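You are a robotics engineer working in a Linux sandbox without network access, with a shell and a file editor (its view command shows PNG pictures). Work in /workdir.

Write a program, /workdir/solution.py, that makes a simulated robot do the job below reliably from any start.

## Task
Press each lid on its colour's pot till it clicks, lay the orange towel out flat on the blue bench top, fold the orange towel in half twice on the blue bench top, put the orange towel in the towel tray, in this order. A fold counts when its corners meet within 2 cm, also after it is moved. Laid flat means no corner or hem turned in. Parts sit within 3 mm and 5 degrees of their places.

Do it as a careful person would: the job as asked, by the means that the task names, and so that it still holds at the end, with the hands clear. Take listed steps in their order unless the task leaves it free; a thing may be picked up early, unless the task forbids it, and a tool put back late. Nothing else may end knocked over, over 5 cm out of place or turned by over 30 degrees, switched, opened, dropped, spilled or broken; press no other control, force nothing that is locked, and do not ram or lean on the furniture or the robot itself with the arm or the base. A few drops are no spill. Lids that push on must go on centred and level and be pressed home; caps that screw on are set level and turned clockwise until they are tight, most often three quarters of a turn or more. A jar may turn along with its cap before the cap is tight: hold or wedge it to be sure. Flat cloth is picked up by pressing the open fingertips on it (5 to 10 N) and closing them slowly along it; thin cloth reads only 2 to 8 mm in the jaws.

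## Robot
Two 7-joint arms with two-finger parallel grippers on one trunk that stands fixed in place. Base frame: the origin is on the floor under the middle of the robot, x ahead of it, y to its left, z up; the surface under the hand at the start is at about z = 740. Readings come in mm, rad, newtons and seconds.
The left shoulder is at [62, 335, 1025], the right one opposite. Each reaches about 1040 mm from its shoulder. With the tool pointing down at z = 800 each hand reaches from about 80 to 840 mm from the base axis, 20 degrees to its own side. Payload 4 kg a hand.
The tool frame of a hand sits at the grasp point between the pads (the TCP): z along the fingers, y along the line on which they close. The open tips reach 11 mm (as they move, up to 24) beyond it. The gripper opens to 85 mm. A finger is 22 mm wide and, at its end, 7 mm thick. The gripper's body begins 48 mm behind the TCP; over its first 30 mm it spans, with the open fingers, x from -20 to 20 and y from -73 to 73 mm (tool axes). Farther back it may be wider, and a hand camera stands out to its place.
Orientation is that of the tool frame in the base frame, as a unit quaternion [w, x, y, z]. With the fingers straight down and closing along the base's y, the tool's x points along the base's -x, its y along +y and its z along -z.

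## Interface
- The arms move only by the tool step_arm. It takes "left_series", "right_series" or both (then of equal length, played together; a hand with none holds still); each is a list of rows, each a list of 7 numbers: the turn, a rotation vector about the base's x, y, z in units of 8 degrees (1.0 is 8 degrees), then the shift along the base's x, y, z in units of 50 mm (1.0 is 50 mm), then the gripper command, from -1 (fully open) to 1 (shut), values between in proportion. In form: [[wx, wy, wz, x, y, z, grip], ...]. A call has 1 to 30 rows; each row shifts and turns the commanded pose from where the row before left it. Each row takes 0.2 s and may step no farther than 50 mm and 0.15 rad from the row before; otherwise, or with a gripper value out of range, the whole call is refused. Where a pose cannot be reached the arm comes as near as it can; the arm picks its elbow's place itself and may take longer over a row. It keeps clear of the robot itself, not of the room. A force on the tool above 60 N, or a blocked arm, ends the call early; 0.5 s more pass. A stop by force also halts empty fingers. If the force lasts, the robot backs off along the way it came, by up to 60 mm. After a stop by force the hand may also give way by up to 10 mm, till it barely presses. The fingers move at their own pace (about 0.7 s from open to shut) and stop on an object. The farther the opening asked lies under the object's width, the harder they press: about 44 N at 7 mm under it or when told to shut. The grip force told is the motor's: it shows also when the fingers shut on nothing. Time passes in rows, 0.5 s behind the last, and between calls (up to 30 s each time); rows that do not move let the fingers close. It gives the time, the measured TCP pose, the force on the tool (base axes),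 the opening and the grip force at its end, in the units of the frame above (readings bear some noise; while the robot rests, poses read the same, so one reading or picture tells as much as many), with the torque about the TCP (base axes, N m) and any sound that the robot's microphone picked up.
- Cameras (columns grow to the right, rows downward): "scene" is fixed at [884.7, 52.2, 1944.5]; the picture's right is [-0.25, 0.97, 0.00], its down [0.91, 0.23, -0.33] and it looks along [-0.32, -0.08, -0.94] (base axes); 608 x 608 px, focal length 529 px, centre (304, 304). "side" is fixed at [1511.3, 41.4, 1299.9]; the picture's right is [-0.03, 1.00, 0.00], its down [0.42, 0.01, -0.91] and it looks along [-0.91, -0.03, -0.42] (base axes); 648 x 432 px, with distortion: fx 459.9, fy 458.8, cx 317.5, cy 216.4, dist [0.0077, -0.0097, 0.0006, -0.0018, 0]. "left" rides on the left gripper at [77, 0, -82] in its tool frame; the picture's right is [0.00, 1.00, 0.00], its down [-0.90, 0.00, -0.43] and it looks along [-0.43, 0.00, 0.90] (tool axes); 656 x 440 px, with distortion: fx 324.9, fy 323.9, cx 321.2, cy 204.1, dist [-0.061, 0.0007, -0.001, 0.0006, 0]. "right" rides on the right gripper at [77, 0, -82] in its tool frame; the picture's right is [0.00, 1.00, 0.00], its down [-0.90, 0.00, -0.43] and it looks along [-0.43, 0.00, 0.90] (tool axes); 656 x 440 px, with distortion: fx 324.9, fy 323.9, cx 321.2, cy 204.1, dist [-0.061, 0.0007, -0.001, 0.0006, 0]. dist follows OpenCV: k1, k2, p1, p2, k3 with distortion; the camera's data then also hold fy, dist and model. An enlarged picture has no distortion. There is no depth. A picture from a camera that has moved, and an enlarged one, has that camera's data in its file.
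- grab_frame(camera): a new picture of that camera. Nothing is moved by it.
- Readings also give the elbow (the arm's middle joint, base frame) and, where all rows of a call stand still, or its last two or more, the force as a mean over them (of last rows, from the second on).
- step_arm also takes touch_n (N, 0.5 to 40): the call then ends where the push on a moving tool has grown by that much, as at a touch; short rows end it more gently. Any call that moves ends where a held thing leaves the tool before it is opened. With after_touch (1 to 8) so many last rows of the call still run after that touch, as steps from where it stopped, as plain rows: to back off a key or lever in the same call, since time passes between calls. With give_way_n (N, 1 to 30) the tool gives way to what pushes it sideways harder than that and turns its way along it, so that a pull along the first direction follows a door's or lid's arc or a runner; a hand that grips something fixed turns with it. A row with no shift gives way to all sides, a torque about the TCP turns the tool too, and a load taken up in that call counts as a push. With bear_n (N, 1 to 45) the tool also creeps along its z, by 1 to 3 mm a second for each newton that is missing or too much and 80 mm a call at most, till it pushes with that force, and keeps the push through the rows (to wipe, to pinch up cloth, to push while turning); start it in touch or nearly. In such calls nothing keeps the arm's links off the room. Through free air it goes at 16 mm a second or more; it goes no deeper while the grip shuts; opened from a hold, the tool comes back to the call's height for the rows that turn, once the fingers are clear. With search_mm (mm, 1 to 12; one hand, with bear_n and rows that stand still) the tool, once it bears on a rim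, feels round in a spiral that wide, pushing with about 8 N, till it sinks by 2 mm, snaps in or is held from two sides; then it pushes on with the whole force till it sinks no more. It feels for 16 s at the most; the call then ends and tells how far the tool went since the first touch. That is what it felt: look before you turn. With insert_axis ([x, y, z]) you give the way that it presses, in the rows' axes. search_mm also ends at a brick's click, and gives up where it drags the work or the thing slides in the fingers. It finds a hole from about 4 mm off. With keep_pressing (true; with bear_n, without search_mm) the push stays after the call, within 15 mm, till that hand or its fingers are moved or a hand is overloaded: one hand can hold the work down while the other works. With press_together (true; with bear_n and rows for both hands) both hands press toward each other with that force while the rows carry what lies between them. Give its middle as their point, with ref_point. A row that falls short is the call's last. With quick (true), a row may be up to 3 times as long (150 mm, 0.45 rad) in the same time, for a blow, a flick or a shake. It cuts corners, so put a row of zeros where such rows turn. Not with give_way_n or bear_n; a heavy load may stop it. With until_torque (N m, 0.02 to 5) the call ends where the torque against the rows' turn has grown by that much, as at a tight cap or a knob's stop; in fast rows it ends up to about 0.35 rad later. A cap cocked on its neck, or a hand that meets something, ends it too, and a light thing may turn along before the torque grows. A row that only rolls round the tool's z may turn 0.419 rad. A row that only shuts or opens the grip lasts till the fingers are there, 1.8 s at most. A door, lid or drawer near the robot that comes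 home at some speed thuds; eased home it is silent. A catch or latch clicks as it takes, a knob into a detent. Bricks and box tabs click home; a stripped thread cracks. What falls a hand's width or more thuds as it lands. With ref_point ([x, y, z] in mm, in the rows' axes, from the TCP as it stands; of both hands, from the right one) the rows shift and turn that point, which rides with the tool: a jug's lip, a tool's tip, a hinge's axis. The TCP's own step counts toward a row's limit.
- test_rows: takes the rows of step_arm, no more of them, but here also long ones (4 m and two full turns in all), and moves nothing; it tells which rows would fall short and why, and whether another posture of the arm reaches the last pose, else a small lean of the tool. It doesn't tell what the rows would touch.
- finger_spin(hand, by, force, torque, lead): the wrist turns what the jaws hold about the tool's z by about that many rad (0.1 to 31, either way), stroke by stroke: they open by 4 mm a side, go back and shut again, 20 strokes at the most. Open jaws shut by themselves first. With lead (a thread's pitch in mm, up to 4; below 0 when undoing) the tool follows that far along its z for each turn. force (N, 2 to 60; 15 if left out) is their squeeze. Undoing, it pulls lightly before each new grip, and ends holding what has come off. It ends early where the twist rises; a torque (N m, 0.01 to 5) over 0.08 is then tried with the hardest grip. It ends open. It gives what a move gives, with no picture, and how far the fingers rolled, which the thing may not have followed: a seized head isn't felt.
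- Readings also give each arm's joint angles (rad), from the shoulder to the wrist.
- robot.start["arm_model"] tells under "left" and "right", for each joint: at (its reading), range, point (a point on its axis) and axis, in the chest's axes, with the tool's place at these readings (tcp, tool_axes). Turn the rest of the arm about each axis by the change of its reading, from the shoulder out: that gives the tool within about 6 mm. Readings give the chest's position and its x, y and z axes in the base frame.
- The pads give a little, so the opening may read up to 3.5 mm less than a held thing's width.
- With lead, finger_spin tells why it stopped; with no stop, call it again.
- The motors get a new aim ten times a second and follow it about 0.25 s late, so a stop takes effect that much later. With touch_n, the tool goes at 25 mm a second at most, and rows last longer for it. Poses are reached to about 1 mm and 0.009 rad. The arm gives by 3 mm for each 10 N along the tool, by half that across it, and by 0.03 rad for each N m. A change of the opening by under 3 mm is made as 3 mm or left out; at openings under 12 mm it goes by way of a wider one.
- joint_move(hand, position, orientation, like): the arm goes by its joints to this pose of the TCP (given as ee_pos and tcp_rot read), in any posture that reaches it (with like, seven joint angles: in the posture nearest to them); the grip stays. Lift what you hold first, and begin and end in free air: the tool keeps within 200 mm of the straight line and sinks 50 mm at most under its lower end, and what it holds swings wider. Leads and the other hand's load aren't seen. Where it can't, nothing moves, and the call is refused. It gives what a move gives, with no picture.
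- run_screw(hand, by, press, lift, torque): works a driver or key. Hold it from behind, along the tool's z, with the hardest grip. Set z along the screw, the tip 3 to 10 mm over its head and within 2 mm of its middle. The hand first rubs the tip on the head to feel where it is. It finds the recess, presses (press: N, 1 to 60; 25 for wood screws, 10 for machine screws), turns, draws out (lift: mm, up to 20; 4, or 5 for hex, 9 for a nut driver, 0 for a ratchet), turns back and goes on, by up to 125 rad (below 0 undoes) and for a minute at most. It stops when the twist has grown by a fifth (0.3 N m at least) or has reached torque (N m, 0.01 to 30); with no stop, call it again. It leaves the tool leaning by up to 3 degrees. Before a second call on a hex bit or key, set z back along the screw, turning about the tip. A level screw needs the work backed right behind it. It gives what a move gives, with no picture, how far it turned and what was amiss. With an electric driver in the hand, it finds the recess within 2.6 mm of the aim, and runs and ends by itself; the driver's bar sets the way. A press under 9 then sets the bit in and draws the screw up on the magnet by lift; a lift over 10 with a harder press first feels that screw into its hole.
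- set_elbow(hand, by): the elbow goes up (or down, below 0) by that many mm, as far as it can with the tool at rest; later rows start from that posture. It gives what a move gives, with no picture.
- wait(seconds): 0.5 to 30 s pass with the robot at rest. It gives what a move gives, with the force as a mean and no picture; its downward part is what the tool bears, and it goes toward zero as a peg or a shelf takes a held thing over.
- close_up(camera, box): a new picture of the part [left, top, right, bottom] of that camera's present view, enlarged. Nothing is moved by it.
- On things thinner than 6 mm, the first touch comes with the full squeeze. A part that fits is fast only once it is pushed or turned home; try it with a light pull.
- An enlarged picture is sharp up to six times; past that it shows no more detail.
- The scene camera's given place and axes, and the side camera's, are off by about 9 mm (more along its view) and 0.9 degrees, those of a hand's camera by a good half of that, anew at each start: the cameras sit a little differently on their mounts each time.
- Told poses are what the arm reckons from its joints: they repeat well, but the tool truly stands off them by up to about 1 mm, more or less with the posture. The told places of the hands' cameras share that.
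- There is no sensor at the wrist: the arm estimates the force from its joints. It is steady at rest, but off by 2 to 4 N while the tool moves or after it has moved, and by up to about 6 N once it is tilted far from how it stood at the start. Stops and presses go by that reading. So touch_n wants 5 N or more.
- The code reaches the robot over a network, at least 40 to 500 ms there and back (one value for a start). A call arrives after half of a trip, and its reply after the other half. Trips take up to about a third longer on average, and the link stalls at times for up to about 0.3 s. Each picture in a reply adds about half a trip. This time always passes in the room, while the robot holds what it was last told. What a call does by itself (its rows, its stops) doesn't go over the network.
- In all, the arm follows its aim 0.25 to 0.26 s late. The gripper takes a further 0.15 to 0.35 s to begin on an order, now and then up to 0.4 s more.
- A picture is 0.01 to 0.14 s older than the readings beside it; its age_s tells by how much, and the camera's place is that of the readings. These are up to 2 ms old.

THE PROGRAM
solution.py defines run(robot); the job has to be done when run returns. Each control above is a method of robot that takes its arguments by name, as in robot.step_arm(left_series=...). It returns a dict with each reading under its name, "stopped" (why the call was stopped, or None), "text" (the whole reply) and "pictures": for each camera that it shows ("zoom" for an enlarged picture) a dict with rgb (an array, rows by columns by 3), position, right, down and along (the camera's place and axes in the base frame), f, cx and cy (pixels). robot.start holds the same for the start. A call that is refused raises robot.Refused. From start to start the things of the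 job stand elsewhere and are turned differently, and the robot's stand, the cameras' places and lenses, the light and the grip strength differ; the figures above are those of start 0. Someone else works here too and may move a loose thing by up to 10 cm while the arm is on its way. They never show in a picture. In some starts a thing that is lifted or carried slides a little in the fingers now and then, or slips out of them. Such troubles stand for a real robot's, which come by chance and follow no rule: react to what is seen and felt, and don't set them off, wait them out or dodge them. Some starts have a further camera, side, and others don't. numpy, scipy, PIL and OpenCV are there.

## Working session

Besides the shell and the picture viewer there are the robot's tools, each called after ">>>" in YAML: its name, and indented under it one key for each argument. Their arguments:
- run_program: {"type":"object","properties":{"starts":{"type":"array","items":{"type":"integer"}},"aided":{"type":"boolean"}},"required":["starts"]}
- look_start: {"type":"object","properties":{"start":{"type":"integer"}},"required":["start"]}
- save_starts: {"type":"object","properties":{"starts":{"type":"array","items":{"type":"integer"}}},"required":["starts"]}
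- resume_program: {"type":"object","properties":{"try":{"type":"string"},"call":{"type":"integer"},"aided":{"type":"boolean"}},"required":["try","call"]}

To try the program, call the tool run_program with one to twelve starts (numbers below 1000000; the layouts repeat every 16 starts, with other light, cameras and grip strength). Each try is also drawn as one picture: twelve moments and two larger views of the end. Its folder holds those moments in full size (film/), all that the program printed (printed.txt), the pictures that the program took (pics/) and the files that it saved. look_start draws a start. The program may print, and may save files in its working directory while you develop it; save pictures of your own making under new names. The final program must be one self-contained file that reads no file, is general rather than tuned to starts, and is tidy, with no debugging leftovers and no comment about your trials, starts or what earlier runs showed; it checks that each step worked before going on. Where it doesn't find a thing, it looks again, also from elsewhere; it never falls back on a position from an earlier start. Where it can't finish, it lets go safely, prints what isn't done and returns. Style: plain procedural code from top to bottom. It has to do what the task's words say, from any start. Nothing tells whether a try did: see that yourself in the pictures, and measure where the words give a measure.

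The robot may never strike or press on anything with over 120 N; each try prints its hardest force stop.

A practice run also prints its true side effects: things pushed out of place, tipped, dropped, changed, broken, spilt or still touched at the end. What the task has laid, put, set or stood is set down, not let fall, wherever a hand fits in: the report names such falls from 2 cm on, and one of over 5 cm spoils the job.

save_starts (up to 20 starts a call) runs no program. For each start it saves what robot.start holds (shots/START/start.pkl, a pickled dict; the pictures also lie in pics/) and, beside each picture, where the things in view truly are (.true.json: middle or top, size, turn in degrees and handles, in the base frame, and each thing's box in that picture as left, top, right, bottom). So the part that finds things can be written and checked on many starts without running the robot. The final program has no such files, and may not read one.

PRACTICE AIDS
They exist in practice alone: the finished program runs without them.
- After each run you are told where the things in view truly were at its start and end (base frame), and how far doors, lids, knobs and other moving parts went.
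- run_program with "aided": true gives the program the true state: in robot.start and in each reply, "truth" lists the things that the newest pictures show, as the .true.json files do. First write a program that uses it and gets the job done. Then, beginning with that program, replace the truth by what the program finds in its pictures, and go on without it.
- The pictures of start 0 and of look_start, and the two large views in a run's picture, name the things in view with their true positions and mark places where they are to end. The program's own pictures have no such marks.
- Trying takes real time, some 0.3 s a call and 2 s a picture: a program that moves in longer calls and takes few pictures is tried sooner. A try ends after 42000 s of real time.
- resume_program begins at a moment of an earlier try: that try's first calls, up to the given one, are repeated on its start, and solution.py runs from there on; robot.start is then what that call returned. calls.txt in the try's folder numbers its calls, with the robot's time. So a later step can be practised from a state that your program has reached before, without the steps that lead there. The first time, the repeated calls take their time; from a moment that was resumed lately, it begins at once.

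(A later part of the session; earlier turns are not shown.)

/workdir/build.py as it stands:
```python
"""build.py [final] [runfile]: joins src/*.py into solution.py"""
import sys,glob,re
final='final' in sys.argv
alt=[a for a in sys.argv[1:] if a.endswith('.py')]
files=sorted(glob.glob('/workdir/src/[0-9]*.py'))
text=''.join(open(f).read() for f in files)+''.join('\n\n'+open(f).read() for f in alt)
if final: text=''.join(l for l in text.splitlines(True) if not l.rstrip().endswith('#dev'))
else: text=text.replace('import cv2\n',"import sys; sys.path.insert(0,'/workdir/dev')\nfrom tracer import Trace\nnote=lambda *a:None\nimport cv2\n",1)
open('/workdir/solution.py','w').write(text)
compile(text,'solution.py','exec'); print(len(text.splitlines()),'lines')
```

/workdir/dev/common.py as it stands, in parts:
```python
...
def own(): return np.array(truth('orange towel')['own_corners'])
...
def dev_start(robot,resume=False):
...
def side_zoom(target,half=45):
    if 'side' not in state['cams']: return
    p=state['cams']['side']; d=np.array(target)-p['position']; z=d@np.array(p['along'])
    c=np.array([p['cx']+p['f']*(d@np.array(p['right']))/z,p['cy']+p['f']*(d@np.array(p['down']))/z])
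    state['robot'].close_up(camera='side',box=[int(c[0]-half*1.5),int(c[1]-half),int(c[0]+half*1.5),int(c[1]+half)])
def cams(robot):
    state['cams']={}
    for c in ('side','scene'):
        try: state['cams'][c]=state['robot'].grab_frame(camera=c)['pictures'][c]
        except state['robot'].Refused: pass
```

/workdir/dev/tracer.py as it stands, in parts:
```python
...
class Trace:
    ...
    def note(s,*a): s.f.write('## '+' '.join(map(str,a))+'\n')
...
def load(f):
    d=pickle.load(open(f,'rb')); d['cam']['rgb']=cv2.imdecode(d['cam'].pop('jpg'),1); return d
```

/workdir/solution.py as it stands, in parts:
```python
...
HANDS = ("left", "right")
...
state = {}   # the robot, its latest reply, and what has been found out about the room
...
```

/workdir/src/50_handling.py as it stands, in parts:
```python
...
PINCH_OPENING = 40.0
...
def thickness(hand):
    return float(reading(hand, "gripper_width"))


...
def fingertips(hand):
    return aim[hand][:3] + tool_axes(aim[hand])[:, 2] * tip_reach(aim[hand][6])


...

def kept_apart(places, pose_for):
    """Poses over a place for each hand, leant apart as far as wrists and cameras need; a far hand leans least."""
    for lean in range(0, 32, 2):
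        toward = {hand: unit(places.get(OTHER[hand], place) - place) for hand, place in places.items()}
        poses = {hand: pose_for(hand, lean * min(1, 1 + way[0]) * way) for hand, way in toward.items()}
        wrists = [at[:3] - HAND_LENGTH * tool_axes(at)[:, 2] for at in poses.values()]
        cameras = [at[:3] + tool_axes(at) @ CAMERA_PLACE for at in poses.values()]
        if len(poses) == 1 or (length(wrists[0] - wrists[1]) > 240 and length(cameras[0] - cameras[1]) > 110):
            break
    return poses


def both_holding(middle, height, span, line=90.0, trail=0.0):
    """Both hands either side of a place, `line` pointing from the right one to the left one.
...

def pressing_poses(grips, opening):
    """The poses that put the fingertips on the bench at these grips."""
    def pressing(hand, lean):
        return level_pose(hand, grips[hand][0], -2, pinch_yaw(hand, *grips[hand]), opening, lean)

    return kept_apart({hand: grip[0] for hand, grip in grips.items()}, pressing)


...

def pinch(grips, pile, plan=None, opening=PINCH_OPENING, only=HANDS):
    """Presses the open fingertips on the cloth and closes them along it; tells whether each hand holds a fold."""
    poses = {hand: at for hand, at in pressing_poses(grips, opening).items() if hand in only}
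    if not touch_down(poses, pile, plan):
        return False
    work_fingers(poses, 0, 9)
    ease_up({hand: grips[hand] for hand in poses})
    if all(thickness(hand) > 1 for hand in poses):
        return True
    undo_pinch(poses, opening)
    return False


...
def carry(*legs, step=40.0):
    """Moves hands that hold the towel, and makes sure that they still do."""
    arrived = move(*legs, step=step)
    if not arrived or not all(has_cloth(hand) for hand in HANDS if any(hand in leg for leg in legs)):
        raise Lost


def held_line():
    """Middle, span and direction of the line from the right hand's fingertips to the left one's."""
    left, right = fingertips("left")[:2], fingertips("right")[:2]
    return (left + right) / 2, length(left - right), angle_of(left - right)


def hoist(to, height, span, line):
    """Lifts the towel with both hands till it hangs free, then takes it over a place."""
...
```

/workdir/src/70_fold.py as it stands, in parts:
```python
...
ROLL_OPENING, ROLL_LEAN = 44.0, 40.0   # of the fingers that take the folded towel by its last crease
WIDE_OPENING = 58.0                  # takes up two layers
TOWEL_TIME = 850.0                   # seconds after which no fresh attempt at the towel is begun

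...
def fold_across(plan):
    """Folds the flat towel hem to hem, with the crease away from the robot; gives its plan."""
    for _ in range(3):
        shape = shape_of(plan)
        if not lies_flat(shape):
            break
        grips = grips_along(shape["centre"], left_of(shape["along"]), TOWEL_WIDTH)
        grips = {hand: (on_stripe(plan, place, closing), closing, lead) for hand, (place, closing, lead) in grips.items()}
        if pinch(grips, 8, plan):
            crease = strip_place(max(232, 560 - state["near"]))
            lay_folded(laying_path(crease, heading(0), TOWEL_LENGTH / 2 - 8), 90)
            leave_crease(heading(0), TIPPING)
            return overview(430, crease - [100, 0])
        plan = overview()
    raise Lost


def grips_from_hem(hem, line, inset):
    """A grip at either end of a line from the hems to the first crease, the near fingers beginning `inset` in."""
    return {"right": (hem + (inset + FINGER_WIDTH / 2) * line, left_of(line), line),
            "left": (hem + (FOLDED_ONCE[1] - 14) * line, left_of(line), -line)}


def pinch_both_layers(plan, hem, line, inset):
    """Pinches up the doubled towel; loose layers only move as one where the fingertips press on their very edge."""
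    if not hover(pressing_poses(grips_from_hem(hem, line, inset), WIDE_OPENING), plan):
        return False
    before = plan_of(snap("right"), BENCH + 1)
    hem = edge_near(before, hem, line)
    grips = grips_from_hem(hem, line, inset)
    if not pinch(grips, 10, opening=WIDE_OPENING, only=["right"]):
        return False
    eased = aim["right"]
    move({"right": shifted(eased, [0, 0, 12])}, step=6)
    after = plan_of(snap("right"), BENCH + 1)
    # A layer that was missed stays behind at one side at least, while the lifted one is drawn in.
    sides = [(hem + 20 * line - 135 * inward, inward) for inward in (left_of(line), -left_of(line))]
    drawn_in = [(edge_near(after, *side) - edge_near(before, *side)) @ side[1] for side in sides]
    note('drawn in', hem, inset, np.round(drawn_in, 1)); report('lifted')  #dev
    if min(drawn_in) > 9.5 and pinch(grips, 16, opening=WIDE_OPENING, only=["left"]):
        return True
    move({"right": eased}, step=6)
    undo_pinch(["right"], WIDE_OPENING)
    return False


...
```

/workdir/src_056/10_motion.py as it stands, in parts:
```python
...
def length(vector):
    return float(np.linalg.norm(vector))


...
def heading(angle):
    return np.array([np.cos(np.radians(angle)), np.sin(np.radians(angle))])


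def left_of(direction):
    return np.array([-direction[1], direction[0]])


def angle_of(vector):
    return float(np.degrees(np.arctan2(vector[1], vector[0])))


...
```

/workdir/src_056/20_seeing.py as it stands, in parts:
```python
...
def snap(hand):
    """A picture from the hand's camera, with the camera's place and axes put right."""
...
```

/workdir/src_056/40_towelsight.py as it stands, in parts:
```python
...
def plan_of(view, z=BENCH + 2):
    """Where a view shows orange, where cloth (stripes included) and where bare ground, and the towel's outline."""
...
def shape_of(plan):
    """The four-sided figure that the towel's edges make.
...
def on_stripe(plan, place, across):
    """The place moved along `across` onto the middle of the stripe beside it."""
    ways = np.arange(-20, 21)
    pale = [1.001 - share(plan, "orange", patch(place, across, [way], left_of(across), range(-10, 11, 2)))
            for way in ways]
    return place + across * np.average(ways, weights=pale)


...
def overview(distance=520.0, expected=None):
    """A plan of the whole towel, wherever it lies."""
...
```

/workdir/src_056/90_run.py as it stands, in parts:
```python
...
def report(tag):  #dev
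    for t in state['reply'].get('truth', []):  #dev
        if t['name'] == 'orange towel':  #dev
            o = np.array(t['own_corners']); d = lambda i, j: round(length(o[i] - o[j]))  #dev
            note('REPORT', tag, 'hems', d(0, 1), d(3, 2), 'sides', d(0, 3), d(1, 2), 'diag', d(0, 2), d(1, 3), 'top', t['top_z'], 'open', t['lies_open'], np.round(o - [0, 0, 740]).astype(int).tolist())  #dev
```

```bash
cd /workdir && for e in 17 18 19 20; do echo == $e; cat dev/exp$e.py | cut -c1-220; done; for s in 103 105 106 108 110; do echo == $s; awk '/STAGE fold1/{p=1} p' runs/038_start$s/trace.txt | grep "## \(REPORT\|pinched\)" | head -9 | cut -c4-175; done
```

```text
== 17
def edge_pose(hem,line,inside,th,op=40):
    return tips_pose(hem+line*(11*np.cos(np.radians(th))+inside),-2,pinch_yaw('right',hem,left_of(line),line),op,th*line)
VAR={42:(20,2,0,8),43:(20,9,0,8),44:(12,2,0,8),45:(28,5,5,8)}
def run(robot):
    import os; th,inside,dy,force=VAR[int(os.getcwd().split('/')[-1][:3])]
    dev_start(robot,True); state['near']=321.; state['middle']=-86.5
    o0=own(); line=heading(0); hem=np.array([360.,-88.5+dy]); R=['right']; note('VAR',th,inside,dy,force)
    move({'left':shifted(aim['left'],[0,250,0])})
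    touch_down({'right':edge_pose(hem,line,inside,th)},6); moved('down',o0)
    work_fingers(R,0,force); moved('shut',o0)
    ease_up({'right':(hem,left_of(line),line)}); moved('eased',o0)
== 18
def side_zoom(target,half=45):
    if 'side' not in state['cams']: return
    p=state['cams']['side']; d=np.array(target)-p['position']; z=d@np.array(p['along'])
    c=np.array([p['cx']+p['f']*(d@np.array(p['right']))/z,p['cy']+p['f']*(d@np.array(p['down']))/z])
    state['robot'].close_up(camera='side',box=[int(c[0]-half*1.5),int(c[1]-half),int(c[0]+half*1.5),int(c[1]+half)])
def cams(robot):
    state['cams']={}
    for c in ('side','scene'):
        try: state['cams'][c]=state['robot'].grab_frame(camera=c)['pictures'][c]
        except state['robot'].Refused: pass
_report=report
def report(tag):
    _report(tag); o=own().mean(0); side_zoom([560,o[1]-60,790])
    if tag in('laid','released'): state['robot'].grab_frame(camera='right')
def run(robot):
    dev_start(robot,True); state['near']=321.; state['middle']=-86.5; cams(robot)
    plan=plan_of(snap('left'))
    try:
        plan=fold_again(plan); note('STAGE fold2'); put_in_tray(plan); note('STAGE tray')
    except Lost: note('LOST')
== 19
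def log(tag,sgn):
    o=own(); f=fingertips('right'); idx=[3,0,1,2] if sgn<0 else [2,1,0,3]
    note('LOG',tag,'h',round(f[2]-740),'y',round(f[1]),'trail',[round(-sgn*(o[i][1]-f[1])) for i in idx],'z',[round(o[i][2]-740) for i in idx],'x',[round(o[i][0]) for i in idx],'most',round(max(length(p-q) for p in o for
def go(tag,span,sgn,stations,step=20):
    for y,h in stations:
        carry(both_holding(np.array([465.,y]),h,span,0),step=step); log(tag,sgn)
def run(robot):
    dev_start(robot,True); state['near']=321.; state['middle']=-86.5
    o0=own(); line=heading(0); hem=np.array([359.4,-88.])
    pinch(grips_from_hem(hem,line,3),10); moved('eased',o0); span=held_line()[1]
    hoist(np.array([465.,130.]),150,span,0); log('hang',-1)
    go('V1',span,-1,[(130,132),(85,120),(39,107),(-11,87),(-56,28),(-96,20),(-180,20),(-220,7)])
    state['robot'].grab_frame(camera='right')
    carry(both_holding(np.array([465.,-200]),150,span,0),step=30); log('hang',1)
    go('V4',span,1,[(-200,132),(-109,107),(-59,87),(-14,28),(26,20)])
    carry(both_holding(np.array([465.,60]),152,span,0),both_holding(np.array([465.,150]),150,span,0),{'rows':3},step=30); log('hang',-1)
    go('V2',span,-1,[(20,116),(-60,100),(-130,60),(-200,20)])
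    carry(both_holding(np.array([465.,-160]),152,span,0),both_holding(np.array([465.,120]),150,span,0),{'rows':3},step=36); log('hang',-1)
    carry(both_holding(np.array([465.,30]),122,span,0),both_holding(np.array([465.,-50]),60,span,0),both_holding(np.array([465.,-110]),20,span,0),step=49); log('V5',-1)
== 20
def log(tag,sgn=-1):
    o=own(); f=fingertips('right'); idx=[3,0,1,2] if sgn<0 else [2,1,0,3]
    tr=[round(-sgn*(o[i][1]-f[1])) for i in idx]
    note('LOG',tag,'h',round(f[2]-740),'y',round(f[1]),'trail',tr,'rel',[t-tr[3] for t in tr],'z',[round(o[i][2]-740) for i in idx],'x',[round(o[i][0]) for i in idx],'most',round(max(length(p-q) for p in o for q in o)))
def go(tag,span,sgn,stations,step=20):
    for st in stations:
        y,h=st[:2]; poses=both_holding(np.array([465.,y]),h,span,0)
        if len(st)>2:
            at=poses['right']; poses['right']=tips_pose((at[:3]+tool_axes(at)[:,2]*tip_reach(0))[:2],h,at[5],0,at[3:5]+[0,st[2]])
        carry(poses,step=step); log(tag,sgn)
def run(robot):
    dev_start(robot,True); state['near']=321.; state['middle']=-86.5
    line=heading(0); hem=np.array([359.4,-88.+4])
    for inset in (2,4,0):
        o0=own(); ok=pinch(grips_from_hem(hem,line,inset),10,least_lean=20); moved('eased',o0)
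        if ok and holds_all_layers(): break
        if ok: undo_pinch(HANDS,PINCH_OPENING)
    else: return
    span=held_line()[1]
    hoist(np.array([465.,120.]),152,span,0); log('hang')
    go('P1',span,-1,[(120,138),(60,110),(20,102),(-20,92),(-50,62),(-73,32),(-80,20),(-120,20)])
    carry(both_holding(np.array([465.,-60]),120,span,0),both_holding(np.array([465.,40]),152,span,0),both_holding(np.array([465.,120]),152,span,0),{'rows':2},step=30); log('hang')
    go('P2',span,-1,[(120,140,35),(40,108,35),(-10,92,35),(-45,62,35),(-75,32,35),(-100,22,35),(-100,20,0)])
    carry(both_holding(np.array([465.,-60]),152,span,0),both_holding(np.array([465.,-150]),152,span,0),{'rows':2},step=30); log('hang',1)
    go('P3',span,1,[(-150,138),(-60,105),(-20,92),(10,62),(40,20)])
== 103
pinched left [554. -29.] w 2.5 g 22.3 lean 0 twist 0
pinched right [381. -27.] w 2.5 g 22.0 lean 12 twist -180
pinched left [554. -29.] w 3.1 g 22.1 lean 0 twist 0
pinched right [381. -27.] w 4.0 g 21.9 lean 12 twist 180
REPORT hanging hems 2 18 sides 13 10 diag 13 13 top 920.0 open 0.07 [[370, 164, 30], [368, 165, 31], [362, 170, 38], [368, 153, 37]]
REPORT laid hems 6 19 sides 15 5 diag 7 21 top 789.0 open 0.23 [[366, 62, 2], [366, 68, 3], [361, 66, 4], [363, 47, 1]]
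REPORT released hems 6 19 sides 15 6 diag 7 21 top 767.0 open 0.27 [[366, 62, 2], [366, 68, 3], [360, 66, 4], [363, 47, 1]]
REPORT overview hems 6 19 sides 15 6 diag 7 21 top 767.0 open 0.27 [[366, 62, 2], [366, 68, 3], [360, 66, 4], [363, 47, 1]]
pinched left [557. -72.] w 3.1 g 16.1 lean 0 twist 0
== 105
pinched left [551. -87.] w 4.0 g 32.2 lean 0 twist 0
pinched right [378. -88.] w 2.9 g 5.5 lean 12 twist -180
pinched left [551. -87.] w 4.0 g 31.7 lean 0 twist 0
pinched right [378. -88.] w 2.9 g 31.7 lean 12 twist -180
REPORT overview hems 292 250 sides 7 41 diag 257 285 top 759.0 open 0.5 [[353, -218, 1], [372, 73, 1], [349, 39, 1], [352, -211, 3]]
REPORT overview hems 292 250 sides 7 41 diag 257 285 top 759.0 open 0.5 [[353, -218, 1], [372, 73, 1], [349, 39, 1], [352, -211, 3]]
== 106
pinched left [596. -94.] w 4.8 g 6.8 lean 0 twist 0
pinched right [423. -96.] w 2.4 g 34.8 lean 12 twist 180
pinched left [596. -94.] w 5.2 g 5.5 lean 0 twist 0
pinched right [423. -96.] w 4.4 g 3.9 lean 12 twist 180
REPORT hanging hems 40 36 sides 39 20 diag 44 49 top 920.0 open 0.06 [[393, 130, 49], [405, 95, 34], [414, 105, 19], [420, 140, 23]]
REPORT laid hems 9 18 sides 38 28 diag 33 33 top 790.0 open 0.23 [[391, -18, 3], [400, -17, 3], [409, 9, 1], [415, 8, 18]]
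REPORT released hems 9 17 sides 38 28 diag 33 32 top 768.0 open 0.28 [[391, -21, 4], [400, -20, 3], [409, 6, 1], [415, 5, 17]]
REPORT overview hems 9 17 sides 38 28 diag 33 32 top 768.0 open 0.28 [[391, -21, 4], [400, -20, 3], [409, 6, 1], [415, 5, 17]]
REPORT overview hems 9 17 sides 38 28 diag 33 32 top 768.0 open 0.28 [[391, -21, 4], [400, -20, 3], [409, 6, 1], [415, 5, 17]]
== 108
pinched left [594. -97.] w 5.2 g 9.0 lean 0 twist 0
pinched right [421. -95.] w 2.4 g 42.7 lean 12 twist 180
pinched left [594. -97.] w 3.6 g 42.9 lean 0 twist 0
pinched right [421. -95.] w 3.6 g 42.4 lean 12 twist 180
REPORT hanging hems 3 22 sides 23 41 diag 39 25 top 919.0 open 0.07 [[418, 97, 18], [417, 98, 15], [396, 102, 50], [405, 89, 35]]
REPORT laid hems 9 6 sides 25 38 diag 29 34 top 790.0 open 0.22 [[410, 2, 3], [414, 10, 1], [395, -23, 1], [401, -21, 1]]
REPORT released hems 9 6 sides 25 39 diag 30 34 top 768.0 open 0.28 [[412, 1, 4], [416, 9, 2], [396, -24, 1], [402, -22, 1]]
REPORT overview hems 9 6 sides 25 39 diag 30 34 top 768.0 open 0.28 [[412, 1, 4], [416, 9, 2], [396, -24, 1], [402, -22, 1]]
REPORT overview hems 9 6 sides 25 39 diag 30 34 top 768.0 open 0.28 [[412, 1, 4], [416, 9, 2], [396, -24, 1], [402, -22, 1]]
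== 110
pinched left [ 559. -126.] w 3.9 g 31.0 lean 0 twist 0
pinched right [ 387. -116.] w 2.5 g 31.2 lean 12 twist -180
pinched left [ 559. -126.] w 4.8 g 8.0 lean 0 twist 0
pinched right [ 387. -116.] w 3.6 g 30.6 lean 12 twist 180
REPORT hanging hems 20 5 sides 44 26 diag 45 24 top 919.0 open 0.07 [[358, 88, 51], [371, 86, 36], [384, 83, 14], [386, 87, 17]]
REPORT laid hems 14 4 sides 42 29 diag 39 32 top 789.0 open 0.23 [[354, -53, 7], [366, -49, 1], [377, -22, 1], [380, -20, 2]]
REPORT released hems 14 2 sides 42 30 diag 40 31 top 766.0 open 0.28 [[356, -55, 7], [368, -51, 1], [380, -24, 1], [382, -23, 2]]
REPORT overview hems 14 2 sides 42 30 diag 40 31 top 766.0 open 0.28 [[356, -55, 7], [368, -51, 1], [380, -24, 1], [382, -23, 2]]
REPORT overview hems 14 2 sides 42 30 diag 40 31 top 766.0 open 0.28 [[356, -55, 7], [368, -51, 1], [380, -24, 1], [382, -23, 2]]
```

```bash
cd /workdir && python3 - <<'E'
import glob,re,numpy as np
for f in sorted(glob.glob('runs/0[1-3]*/trace.txt')):
    L=open(f).read().split('\n'); tw=None; hist=[]
    for i,l in enumerate(L):
        if l.startswith('     towel'): tw=np.array(eval(l[11:l.index('open')]))
        m=re.match(r'(\d+) step (\S+)',l)
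        if l.startswith('## STAGE flat') or l.startswith('## STAGE fold1') or (l.startswith('## REPORT') and ('hanging' in l or 'laid' in l or 'released' in l)):
            hist.append((l[3:20],tw.copy() if tw is not None else None))
    on=False
    for tag,o in hist:
        if 'flat' in tag: on=True; print(f[5:-10])
        if on and o is not None:
            d=lambda i,j:np.linalg.norm(o[i]-o[j])
            print('   ',tag[:14].ljust(14),(o-[0,0,740]).tolist(),'diagdiff',round(d(0,2)-d(1,3),1))
        if 'fold1' in tag: on=False
E
grep -l "fold_across\|fold1" runs/0[12]*/trace.txt runs/03[0-7]*/trace.txt | head -20
```

```text
028_start32
    STAGE flat     [[774, -244, 5], [775, 42, 1], [339, 41, 1], [338, -255, 1]] diagdiff -8.3
    REPORT hanging [[696, -249, 30], [710, 44, 31], [709, 43, 30], [688, -251, 26]] diagdiff -3.6
    STAGE fold1    [[563, -248, 9], [564, 46, 2], [560, 47, 1], [563, -251, 1]] diagdiff -1.9
028_start34
    STAGE flat     [[771, -111, 13], [773, 179, 2], [341, 185, 1], [339, -111, 1]] diagdiff 0.2
    REPORT hanging [[690, -116, 32], [699, 176, 25], [692, 181, 27], [677, -112, 27]] diagdiff 8.2
    STAGE fold1    [[561, -113, 15], [563, 181, 4], [553, 186, 1], [560, -111, 2]] diagdiff 7.4
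028_start35
    STAGE flat     [[308, -128, 1], [309, 157, 1], [739, 159, 2], [738, -125, 16]] diagdiff 4.2
028_start35
    STAGE flat     [[308, -128, 1], [309, 157, 1], [739, 159, 2], [738, -125, 16]] diagdiff 4.2
028_start35
    STAGE flat     [[308, -128, 1], [309, 157, 1], [739, 159, 2], [738, -125, 16]] diagdiff 4.2
028_start40
    STAGE flat     [[736, -290, 3], [741, 1, 1], [304, 7, 1], [306, -290, 2]] diagdiff 0.9
    REPORT hanging [[696, -294, 28], [704, -1, 30], [702, 5, 31], [687, -291, 26]] diagdiff 8.5
    STAGE fold1    [[562, -296, 3], [565, -1, 1], [557, 7, 1], [559, -291, 1]] diagdiff 13.0
028_start42
    STAGE flat     [[827, -245, 4], [831, 44, 6], [395, 57, 1], [390, -236, 1]] diagdiff 4.7
    REPORT laid he [[709, -233, 4], [701, 50, 32], [313, 59, -1], [316, -240, -3]] diagdiff 8.8
028_start47
    STAGE flat     [[767, -215, 15], [780, 70, 1], [344, 85, 1], [338, -211, 3]] diagdiff -5.0
    REPORT hanging [[717, -218, 34], [708, 71, 31], [703, 79, 29], [703, -215, 27]] diagdiff 11.3
    STAGE fold1    [[559, -217, 16], [563, 74, 2], [560, 81, 2], [562, -216, 2]] diagdiff 8.3
038_start103
    STAGE flat     [[771, -173, 14], [778, 113, 1], [342, 123, 1], [337, -173, 1]] diagdiff -4.3
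    REPORT hanging [[233, -174, 30], [234, 115, 28], [235, 121, 31], [217, -173, 26]] diagdiff 6.5
    REPORT laid he [[358, -175, 1], [361, 120, 1], [362, 125, 2], [356, -173, 2]] diagdiff 7.0
    REPORT release [[360, -175, 1], [363, 120, 1], [364, 125, 2], [358, -173, 3]] diagdiff 7.0
    STAGE fold1    [[360, -175, 1], [363, 120, 1], [364, 125, 2], [358, -173, 3]] diagdiff 7.0
038_start105
    STAGE flat     [[776, -231, 4], [775, 54, 1], [340, 58, 1], [341, -233, 1]] diagdiff 2.8
    REPORT hanging [[233, -233, 27], [232, 55, 27], [228, 62, 28], [225, -224, 31]] diagdiff 15.9
    REPORT laid he [[360, -238, 1], [358, 56, 1], [358, 62, 3], [358, -230, 3]] diagdiff 14.0
    REPORT release [[364, -238, 1], [362, 56, 1], [361, 62, 3], [362, -230, 3]] diagdiff 14.0
    STAGE fold1    [[364, -238, 1], [362, 56, 1], [361, 62, 3], [362, -230, 3]] diagdiff 14.0
038_start106
    STAGE flat     [[392, 52, 1], [392, -242, 2], [823, -240, 1], [825, 51, 1]] diagdiff -2.2
    REPORT hanging [[248, 51, 30], [239, -236, 30], [265, -242, 29], [254, 46, 35]] diagdiff 11.1
    REPORT laid he [[401, 49, 8], [401, -244, 9], [404, -246, 9], [403, 50, 6]] diagdiff 1.0
    REPORT release [[402, 48, 8], [406, -245, 9], [408, -247, 9], [405, 49, 6]] diagdiff 1.0
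    STAGE fold1    [[402, 48, 8], [406, -245, 9], [408, -247, 9], [405, 49, 6]] diagdiff 1.0
038_start108
    STAGE flat     [[823, -243, 14], [830, 45, 1], [395, 49, 1], [391, -245, 1]] diagdiff -7.9
    REPORT hanging [[289, -244, 31], [291, 47, 27], [277, 51, 28], [277, -241, 26]] diagdiff 6.9
    REPORT laid he [[402, -245, 1], [404, 51, 1], [403, 51, 3], [401, -244, 2]] diagdiff 1.0
    REPORT release [[404, -245, 1], [408, 51, 1], [407, 51, 3], [403, -244, 2]] diagdiff 1.0
    STAGE fold1    [[404, -245, 1], [408, 51, 1], [407, 51, 3], [403, -244, 2]] diagdiff 1.0
038_start110
    STAGE flat     [[309, 31, 4], [305, -264, 2], [739, -269, 1], [744, 18, 2]] diagdiff 2.5
    REPORT hanging [[220, 27, 27], [216, -266, 28], [216, -271, 30], [236, 19, 27]] diagdiff 12.3
    REPORT laid he [[357, 28, 5], [357, -268, 3], [365, -274, 1], [361, 22, 1]] diagdiff 12.1
    REPORT release [[376, 35, 5], [360, -260, 3], [367, -266, 1], [380, 29, 1]] diagdiff 11.5
    STAGE fold1    [[376, 35, 5], [360, -260, 3], [367, -266, 1], [380, 29, 1]] diagdiff 11.5
runs/017_start1/trace.txt
runs/022_start1/trace.txt
runs/028_start32/trace.txt
runs/028_start34/trace.txt
runs/028_start40/trace.txt
runs/028_start42/trace.txt
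runs/028_start47/trace.txt
```

```bash
cd /workdir && python3 - <<'E'
import sys,cv2,numpy as np,re
sys.path.insert(0,'/workdir/dev')
from tracer import load
ims=[]
for s in (103,105,106,108,110):
    L=open(f'/workdir/runs/038_start{s}/trace.txt').read().split('\n'); n=None
    for l in L:
        m=re.match(r'(\d+) grab',l)
        if m: n=int(m[1])
        if l.startswith('## STAGE fold1'): break
    d=load(f'/workdir/runs/038_start{s}/shot_{n:03d}.pkl'); ims.append(d['cam']['rgb'][...,::-1])
d=load('/workdir/runs/058_start105/shot_011.pkl'); ims.append(d['cam']['rgb'][...,::-1])
cv2.imwrite('/workdir/v/a.png',np.vstack([np.hstack(ims[i:i+2]) for i in range(0,6,2)]))
E
```

```text
Traceback (most recent call last):
  File "<stdin>", line 12, in <module>
  File "/workdir/dev/tracer.py", line 39, in load
    d=pickle.load(open(f,'rb')); d['cam']['rgb']=cv2.imdecode(d['cam'].pop('jpg'),1); return d
                  ~~~~^^^^^^^^
FileNotFoundError: [Errno 2] No such file or directory: '/workdir/runs/058_start105/shot_011.pkl'
```

View /workdir/v/a.png

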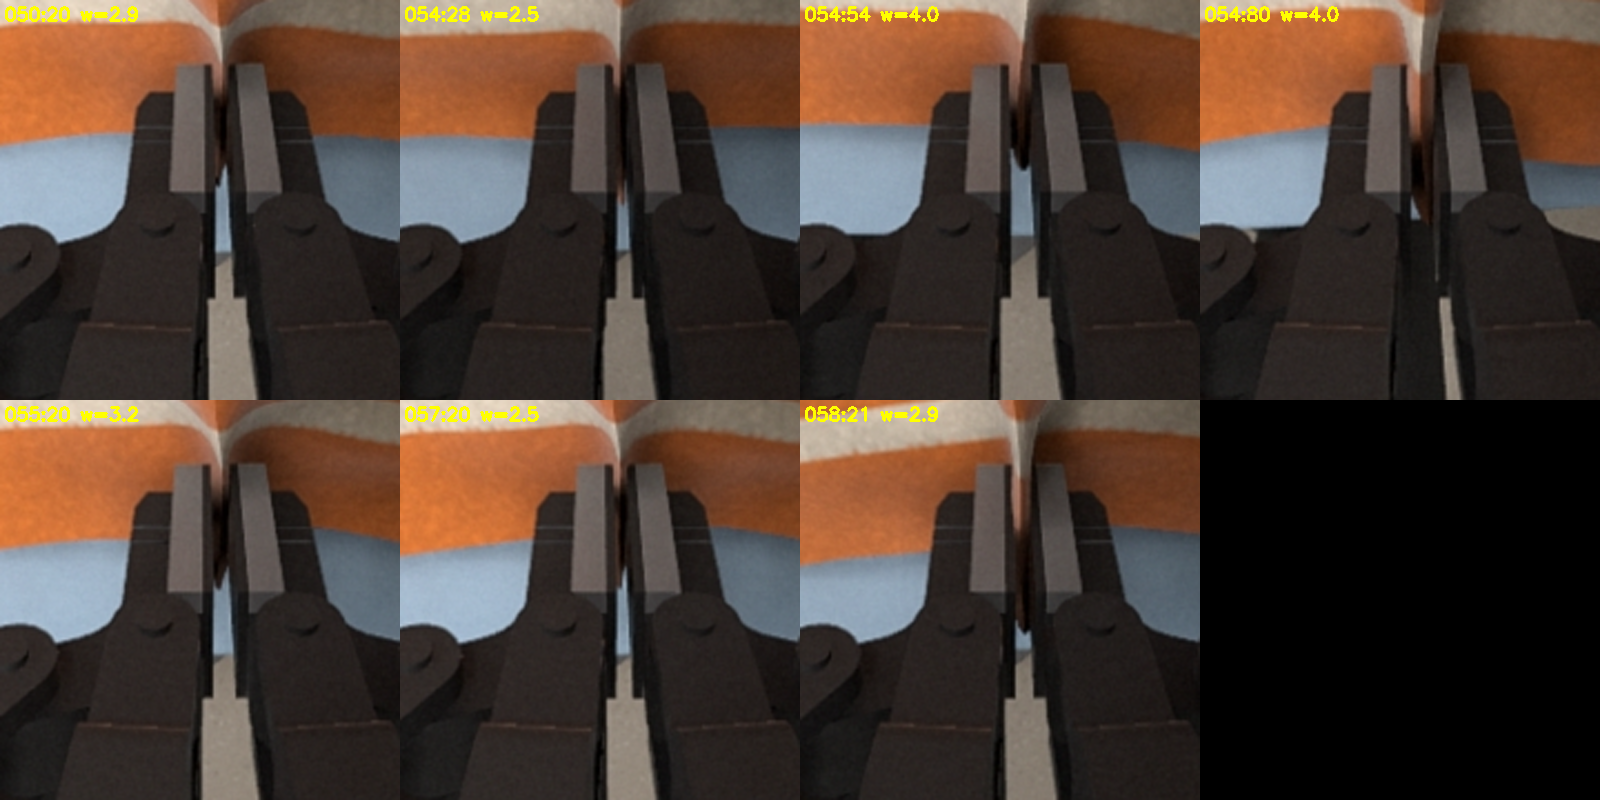

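```bash
cd /workdir && grep -n "STAGE flat" -B12 runs/038_start107/trace.txt | cut -c1-170; grep "## strip" runs/038_start107/trace.txt; tail -3 runs/038_start107/calls.txt; grep "## calib" runs/038_start107/trace.txt | cut -c1-100; grep -n "REPORT overview" runs/038_start107/trace.txt | tail -2; grep "^24[0-9] " runs/038_start107/trace.txt | cut -c1-120; cat dev/exp21.py
```

```text
## strip 271.0 [-321.  214.]
247 474.4 s step_arm
248 474.6 s grab_frame
249 479.5 s step_arm
## calib right 17 [-1.7  0.9  2. ] [ 0.04 -0.1   0.21] rms 0.1 [[357.0, -350.8], [433.0, -351.1], [5
## calib left 19 [2.6 2.3 8.2] [-0.13  0.24  0.06] rms 0.68 [[356.9, -350.8], [432.9, -351.1], [508.
609:## REPORT overview hems 292 282 sides 431 434 diag 521 517 top 754.0 open 0.98 [[305, -189, 1], [306, 103, 5], [740, 98, 1], [736, -184, 14]]
619:## REPORT overview hems 292 282 sides 431 434 diag 521 517 top 754.0 open 0.98 [[305, -189, 1], [306, 103, 5], [740, 98, 1], [736, -184, 14]]
240 step draw_in<spread_towel<see_to_towel left_=12 right=12 bear_=7 t=461.4 real=3018
241 step withdraw<draw_in<spread_towel left_=3 right=3 t=462.7 real=3039
242 step cross<travel<park right=13 t=466.8 real=3056
243 step cross<travel<look left_=17 t=470.9 real=3070
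244 step snap<look<look_down left_=1 t=471.9 real=3074
245 grab snap<look<look_down<overview camer=left
246 step cross<travel<look left_=1 t=473.4 real=3081
247 step snap<look<look_down left_=1 t=474.4 real=3084
248 grab snap<look<look_down<overview camer=left
249 step cross<travel<park left_=19 t=479.5 real=3102
_report=report
def report(tag):
    _report(tag); o=own().mean(0); side_zoom([560,o[1]-60,790])
    if tag in('laid','released','down','shut'): state['robot'].grab_frame(camera='right')
def run(robot):
    dev_start(robot,True); state['near']=321.; state['middle']=-86.5; cams(robot)
    plan=plan_of(snap('left'))
    try:
        plan=fold_again(plan); note('STAGE fold2'); put_in_tray(plan); note('STAGE tray')
    except Lost: note('LOST')
```

```bash
cd /workdir && for s in 103 105 106 108 110; do echo $s; grep -B8 "STAGE flat" runs/038_start$s/trace.txt | grep "^[0-9]* \|shape" | tail -2 | cut -c1-150; grep "## strip\|## calib" runs/038_start$s/trace.txt | cut -c1-90; done
```

```text
103
247 grab snap<look<look_down<overview camer=left
## shape [560. -30.] 0 [433.4 288.8] [4.7 3.4] [3.3 1.8 3.4 0.5] 1.4
## calib right 16 [ 1.6 -2.1  4.9] [-0.37 -0.5  -0.37] rms 0.22 [[407.6, -299.9], [483.8, 
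## calib left 19 [ 3.1 -7.7 -6.8] [ 0.27  0.41 -0.28] rms 0.84 [[407.6, -299.9], [483.8, -
## strip 325.0 [-268.  208.]
105
228 grab snap<look<look_down<overview camer=left
## shape [555. -90.] 1 [430.4 287.8] [0.1 3.7] [4.  2.7 7.2 0.4] 1.5
## calib right 16 [  4.6  -3.5 -10. ] [-0.13  0.17  0.14] rms 0.19 [[406.3, -400.5], [482.
## calib left 19 [ 4.7 -2.3 -1.3] [ 0.48 -0.29 -0.49] rms 0.36 [[406.3, -400.5], [482.4, -
## strip 321.0 [-370.  197.]
106
226 grab snap<look<look_down<overview camer=left
## shape [607. -90.] 0 [431.7 286.7] [3.6 8.3] [3.7 3.9 3.8 1.4] 1.5
## calib right 17 [-2.   1.1 -2.9] [-0.27  0.09 -0.07] rms 0.09 [[454.5, -350.4], [530.5, 
## calib left 19 [1.9 3.  3.6] [-0.27 -0.44 -0.06] rms 0.78 [[454.5, -350.4], [530.5, -350
## strip 370.0 [-320.  132.]
108
384 grab snap<look<look_down<overview camer=left
## shape [608. -96.] 0 [430.1 287.5] [2.5 2.5] [3.2 3.3 3.1 0.4] 1.9
## calib right 18 [-5.8  2.7 12.2] [-0.13  0.38  0.14] rms 0.11 [[455.9, -350.9], [531.9, 
## calib left 19 [ 1.3 -2.2 -4.9] [-0.4  -0.57 -0.32] rms 0.45 [[455.9, -350.9], [531.9, -
## strip 371.0 [-321.  129.]
110
225 grab snap<look<look_down<overview camer=right
## shape [ 521. -121.] 0 [431.8 287.7] [3.1 8.1] [3.5 3.1 5.2 1.1] 1.6
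## calib right 16 [ 0.6 -4.9  4.3] [-0.18 -0.09  0.11] rms 0.12 [[354.9, -400.2], [430.9, 
## calib left 19 [ 3.9 -2.6 -3. ] [ 0.19 -0.37  0.14] rms 0.49 [[354.9, -400.2], [431.0, -
## strip 270.0 [-370.  124.]
```

```bash
cd /workdir && python3 - <<'E'
p='src/70_fold.py'; s=open(p).read()
s=s.replace('''WIDE_OPENING = 58.0                  # takes up two layers\n''','''HEM_LEAD = 4.5                       # the first crease is made this far off the middle, so that the lower hem shows
CLOSING_SKEW = 10.0                  # keeps the halves from shifting sideways on each other
HEM_LEAN = 20.0                      # of the fingers that press on the lower hem
''')
s=s.replace('''pressing_poses(grips_from_hem(hem, line, inset), WIDE_OPENING), plan)''','''pressing_poses(grips_from_hem(hem, line, inset), PINCH_OPENING, HEM_LEAN), plan)''')
s=s.replace('''opening=WIDE_OPENING, only=["right"])''','''only=["right"], least_lean=HEM_LEAN)''')
s=s.replace('''opening=WIDE_OPENING, only=["left"])''','''only=["left"])''')
s=s.replace('''WIDE_OPENING''','''PINCH_OPENING''')
s=s.replace('''        grips = {hand: (on_stripe(plan, place, closing), closing, lead) for hand, (place, closing, lead) in grips.items()}
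''','''        grips = {hand: (on_stripe(plan, place, closing) + HEM_LEAD * closing, heading(angle_of(closing) - CLOSING_SKEW), lead)
                 for hand, (place, closing, lead) in grips.items()}
''')
open(p,'w').write(s)
p='src/50_handling.py'; s=open(p).read()
s=s.replace('def kept_apart(places, pose_for):','def kept_apart(places, pose_for, least_lean=0):').replace('for lean in range(0, 32, 2):\n        toward','for lean in np.arange(least_lean, 32, 2):\n        toward')
s=s.replace('def pressing_poses(grips, opening):','def pressing_poses(grips, opening, least_lean=0):').replace('grips.items()}, pressing)','grips.items()}, pressing, least_lean)')
s=s.replace('opening=PINCH_OPENING, only=HANDS):','opening=PINCH_OPENING, only=HANDS, least_lean=0):').replace('in pressing_poses(grips, opening).items() if','in pressing_poses(grips, opening, least_lean).items() if')
open(p,'w').write(s)
E
cat > dev/exp24.py <<'E'
def log(tag):
    o=own(); f=fingertips('right'); idx=[3,0,1,2]
    tr=[round(o[i][1]-f[1]) for i in idx]
    note('LOG',tag,'h',round(f[2]-740),'trail',tr,'rel',[t-tr[1] for t in tr],'z',[round(o[i][2]-740) for i in idx],'x',[round(o[i][0]) for i in idx],'most',round(max(length(p-q) for p in o for q in o)))
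TAIL=[(56,89),(26,60),(5,32),(0,20)]
V=[('B drag0',[(153,133),(88,105)]+TAIL,35,18),
('A drag30',[(183,133),(88,105)]+TAIL,35,18),
('C',[(128,135),(88,108)]+TAIL,35,18),
('D',[(115,135),(85,105),(56,80),(26,55),(5,30),(0,20)],35,18),
('G',[(100,135),(75,105),(50,72),(20,40),(0,20)],35,18),
('C45',[(128,135),(88,108)]+TAIL,48,18),
('C0',[(128,135),(88,108)]+TAIL,0,18),
('diag',[(135,135),(20,30),(0,20)],35,18),
('late',[(150,140),(100,122),(60,100),(25,66),(5,32),(0,20)],35,18),
('B again',[(153,133),(88,105)]+TAIL,35,18)]
def run(robot):
    dev_start(robot,True); state['near']=321.; state['middle']=-86.5; cams(robot)
    plan=plan_of(snap('left')); report('start')
    plan=fold_across(plan); shape=shape_of(plan)
    line = left_of(shape["along"]) * np.sign(left_of(shape["along"])[0])
    if not pinch_both_layers(plan, shape["centre"] - shape["sizes"][1] / 2 * line, line, 2): return
    span=held_line()[1]; x=shape['centre'][0]; P=lambda w,h,t=0: both_holding(np.array([x,-106.+w]),h,span,0,t)
    hoist(np.array([x,60.]),152,span,0); log('hoisted')
    for name,st,tilt,step in V:
        carry(P(st[0][0],152,tilt),{'rows':3},step=20); log('hang')
        carry(P(*st[0],tilt),{'rows':3},step=20)
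        carry(*[P(*s,tilt) for s in st[1:-1]],P(*st[-1]),step=step); log(name)
        side_zoom([560,-50,790])
        o=own()
        if max(length(p-q) for p in o for q in o)>45: return
        carry(P(10,60),P(50,120),P(110,152),step=25)
E
python3 build.py dev/common.py dev/exp24.py
```

```text
1689 lines
```

>>> resume_program:
  try: "038_start105"
  call: 228
  aided: true

```text
start 105: the program ran to its end; ended at 453 s after 43 calls; force stops 0; side effects: none; picture: runs/059_start105/film.png
truly, at the start (base frame, mm): red pot lid middle [569.0, -550.0, 746.0], turned 15.0 degrees; yellow pot lid middle [754.0, -382.0, 746.0], turned 174.0 degrees; green pot lid middle [707.0, -514.0, 746.0], turned -136.0 degrees; purple pot lid middle [472.0, -515.0, 746.0], turned 153.0 degrees; orange towel middle [623.0, -16.0, 758.0], its own corners [[634.0, -37.0, 741.0], [691.0, -107.0, 758.0], [699.0, -28.0, 741.0], [551.0, 97.0, 741.0]], 29% lying open; blue bench top top [680.0, -100.0, 740.0], turned -90.0 degrees; tray top [592.0, 329.0, 744.0], turned -95.0 degrees
truly, at the end (base frame, mm): red pot lid middle [406.0, -400.0, 783.0], turned 26.0 degrees; yellow pot lid middle [482.0, -400.0, 783.0], turned 169.0 degrees; green pot lid middle [558.0, -400.0, 783.0], turned -128.0 degrees; purple pot lid middle [634.0, -400.0, 783.0], turned 171.0 degrees; orange towel middle [461.0, -79.0, 743.0], its own corners [[341.0, -217.0, 741.0], [358.0, 57.0, 741.0], [384.0, 80.0, 742.0], [345.0, -192.0, 743.0]], 50% lying open; blue bench top top [680.0, -100.0, 740.0], turned -90.0 degrees; tray top [592.0, 329.0, 744.0], turned -95.0 degrees; towel tray middle [592.0, 329.0, 757.0], turned -95.0 degrees
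```

```bash
cd /workdir; grep -h "## " runs/059_start105/trace.txt | cut -c1-200;  grep -h "real=" runs/059_start105/trace.txt | tail -1
```

```text
## REPORT start hems 285 291 sides 435 435 diag 523 520 top 751.0 open 1.0 [[776, -231, 4], [775, 54, 1], [340, 58, 1], [341, -233, 1]]
## shape [555. -90.] 1 [430.2 287.6] [0.3 3.7] [3.8 2.8 7.2 0.5] 1.5
## undisturbed [np.float64(1.0), np.float64(1.0)]
## pinched left [550.  37.] w 2.2 g 31.7 lean 2 twist -170
## pinched right [ 549. -217.] w 1.4 g 31.9 lean 2 twist -170
## REPORT hanging hems 292 286 sides 28 36 diag 314 266 top 975.0 open 0.07 [[234, -241, 19], [241, 51, 11], [235, 72, 39], [231, -214, 26]]
## REPORT laid hems 297 292 sides 25 32 diag 317 272 top 756.0 open 0.51 [[356, -236, 1], [362, 61, 1], [389, 79, 2], [359, -211, 3]]
## REPORT released hems 296 291 sides 24 33 diag 315 272 top 760.0 open 0.51 [[357, -232, 1], [365, 64, 1], [393, 81, 2], [360, -208, 3]]
## REPORT overview hems 296 291 sides 24 33 diag 315 272 top 760.0 open 0.51 [[357, -232, 1], [365, 64, 1], [393, 81, 2], [360, -208, 3]]
## shape [467. -80.] 88 [298.2 211.7] [25.6  5.6] [20.1  4.1  1.   1.2] 1.6
## undisturbed [np.float64(1.0), np.float64(1.0)]
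## pinched right [373. -77.] w 2.9 g 32.4 lean 20 twist -180
## drawn in [360.14149335 -76.7236069 ] 2 [22.8  3.2]
## REPORT lifted hems 249 253 sides 25 35 diag 277 224 top 782.0 open 0.48 [[336, -204, 1], [354, 44, 1], [378, 70, 2], [342, -180, 3]]
43 step withdraw<undo_pinch<pinch_both_layers right=3 t=453.2 real=189
```

```bash
cd /workdir && python3 - <<'E'
p='src/70_fold.py'; s=open(p).read()
s=s.replace('''HEM_LEAD = 4.5                       # the first crease is made this far off the middle, so that the lower hem shows
CLOSING_SKEW = 10.0                  # keeps the halves from shifting sideways on each other
HEM_LEAN = 20.0                      # of the fingers that press on the lower hem
''','''HEM_LEAN = 16.0                      # of the fingers that press on the very edge of the hems
FOUR_PLIES = 3.35                    # the least that the jaws read with both layers in them
''')
s=s.replace('''(on_stripe(plan, place, closing) + HEM_LEAD * closing, heading(angle_of(closing) - CLOSING_SKEW), lead)
                 for hand''','''(on_stripe(plan, place, closing), closing, lead) for hand''')
s=s.replace('''    if min(drawn_in) > 9.5 and pinch(''','''    if min(drawn_in) > 9.5 and thickness("right") > FOUR_PLIES and pinch(''')
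open(p,'w').write(s)
E
cat > dev/exp25.py <<'E'
def log(tag,sgn=1):
    o=own(); f=fingertips('right'); idx=[3,0,1,2]
    tr=[round(sgn*(o[i][1]-f[1])) for i in idx]
    note('LOG',tag,'h',round(f[2]-740),'trail',tr,'rel',[t-tr[1] for t in tr],'z',[round(o[i][2]-740) for i in idx],'x',[round(o[i][0]) for i in idx],'most',round(max(length(p-q) for p in o for q in o)),thickness('right'))
TAIL=[(56,89),(26,60),(5,32),(0,20)]
V=[('B drag0',[(153,133),(88,105)]+TAIL,35,1),
('B flipped',[(153,133),(88,105)]+TAIL,0,-1),
('C',[(128,135),(88,108)]+TAIL,35,1),
('C flipped',[(128,135),(88,108)]+TAIL,0,-1),
('G',[(100,135),(75,105),(50,72),(20,40),(0,20)],35,1),
('A drag30',[(183,133),(88,105)]+TAIL,35,1)]
DY={60:9,61:4.5,62:-4}
def run(robot):
    import os; dy=DY[int(os.getcwd().split('/')[-1][:3])]
    dev_start(robot,True); state['near']=321.; state['middle']=-86.5; cams(robot)
    plan=plan_of(snap('left')); report('start')
    for inset in (2,2,3,1):
        shape=shape_of(plan)
        line = left_of(shape["along"]) * np.sign(left_of(shape["along"])[0])
        if pinch_both_layers(plan, shape["centre"] - shape["sizes"][1] / 2 * line + dy*left_of(line), line, inset): break
        plan=overview(430,shape['centre'])
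    else: return
    span=held_line()[1]; x=shape['centre'][0]; P=lambda w,h,t=0,s=1: both_holding(np.array([x,-30+s*(w-76.)]),h,span,0,t)
    hoist(np.array([x,40.]),152,span,0); log('hoisted')
    for name,st,tilt,s in V:
        carry(P(st[0][0],152,tilt,s),{'rows':3},step=20); log('hang',s)
        carry(P(*st[0],tilt,s),{'rows':3},step=20)
        carry(*[P(*q,tilt,s) for q in st[1:-1]],P(*st[-1],0,s),step=18); log(name,s)
        o=own()
        if max(length(p-q) for p in o for q in o)>45: return
        carry(P(10,60,0,s),P(50,120,0,s),P(76,152,0,s),step=25)
E
python3 build.py dev/common.py dev/exp25.py
```

```text
1687 lines
```

>>> resume_program:
  try: "038_start105"
  call: 248
  aided: true

```text
start 105: the program ran to its end; ended at 477 s after 34 calls; force stops 0; side effects: cu towel is still touched; picture: runs/060_start105/film.png
truly, at the start (base frame, mm): red pot lid middle [569.0, -550.0, 746.0], turned 15.0 degrees; yellow pot lid middle [754.0, -382.0, 746.0], turned 174.0 degrees; green pot lid middle [707.0, -514.0, 746.0], turned -136.0 degrees; purple pot lid middle [472.0, -515.0, 746.0], turned 153.0 degrees; orange towel middle [623.0, -16.0, 758.0], its own corners [[634.0, -37.0, 741.0], [691.0, -107.0, 758.0], [699.0, -28.0, 741.0], [551.0, 97.0, 741.0]], 29% lying open; blue bench top top [680.0, -100.0, 740.0], turned -90.0 degrees; tray top [592.0, 329.0, 744.0], turned -95.0 degrees
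truly, at the end (base frame, mm): red pot lid middle [406.0, -400.0, 783.0], turned 26.0 degrees; yellow pot lid middle [482.0, -400.0, 783.0], turned 169.0 degrees; green pot lid middle [558.0, -400.0, 783.0], turned -128.0 degrees; purple pot lid middle [634.0, -400.0, 783.0], turned 171.0 degrees; orange towel middle [464.0, -10.0, 746.0], its own corners [[358.0, -100.0, 741.0], [366.0, -67.0, 741.0], [360.0, -52.0, 741.0], [366.0, -85.0, 742.0]], 27% lying open; blue bench top top [680.0, -100.0, 740.0], turned -90.0 degrees; tray top [592.0, 329.0, 744.0], turned -95.0 degrees; towel tray middle [592.0, 329.0, 757.0], turned -95.0 degrees
```

```bash
cd /workdir; grep -h "## " runs/060_start105/trace.txt | grep -v undist | cut -c4-200;  grep -h "real=" runs/060_start105/trace.txt | tail -1
```

```text
REPORT start hems 294 292 sides 8 6 diag 300 286 top 752.0 open 0.5 [[364, -238, 1], [362, 56, 1], [361, 62, 3], [362, -230, 3]]
shape [464. -88.] -90 [292.1 208. ] [3.4 0.2] [1.5 0.2 3.  6.5] 1.3
pinched right [372. -79.] w 4.3 g 32.2 lean 16 twist -180
drawn in [359.40960701 -78.92529539] 2 [12.7 24.2]
REPORT lifted hems 254 249 sides 8 5 diag 257 246 top 779.0 open 0.48 [[353, -223, 1], [349, 31, 1], [346, 34, 3], [352, -215, 3]]
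pinched left [558. -78.] w 3.6 g 31.8 lean 0 twist 0
LOG hoisted h 154 trail [22, 32, 24, 27] rel [-10, 0, -8, -5] z [18, 6, 35, 35] x [360, 356, 361, 359] most 30 4.3
LOG hang h 158 trail [2, 8, 5, 7] rel [-6, 0, -3, -1] z [15, 8, 38, 45] x [360, 353, 358, 352] most 37 4.3
LOG B drag0 h 22 trail [111, 140, 114, 111] rel [-29, 0, -26, -29] z [7, 7, 12, 13] x [367, 357, 360, 354] most 31 4.0
LOG hang h 154 trail [-3, -7, -6, -8] rel [4, 0, 1, -1] z [19, 1, 30, 32] x [369, 357, 364, 360] most 31 4.0
LOG B flipped h 21 trail [132, 147, 114, 99] rel [-15, 0, -33, -48] z [2, 1, 1, 1] x [366, 358, 366, 360] most 48 4.0
34 step carry left_=12 right=12 t=477.0 real=220
```

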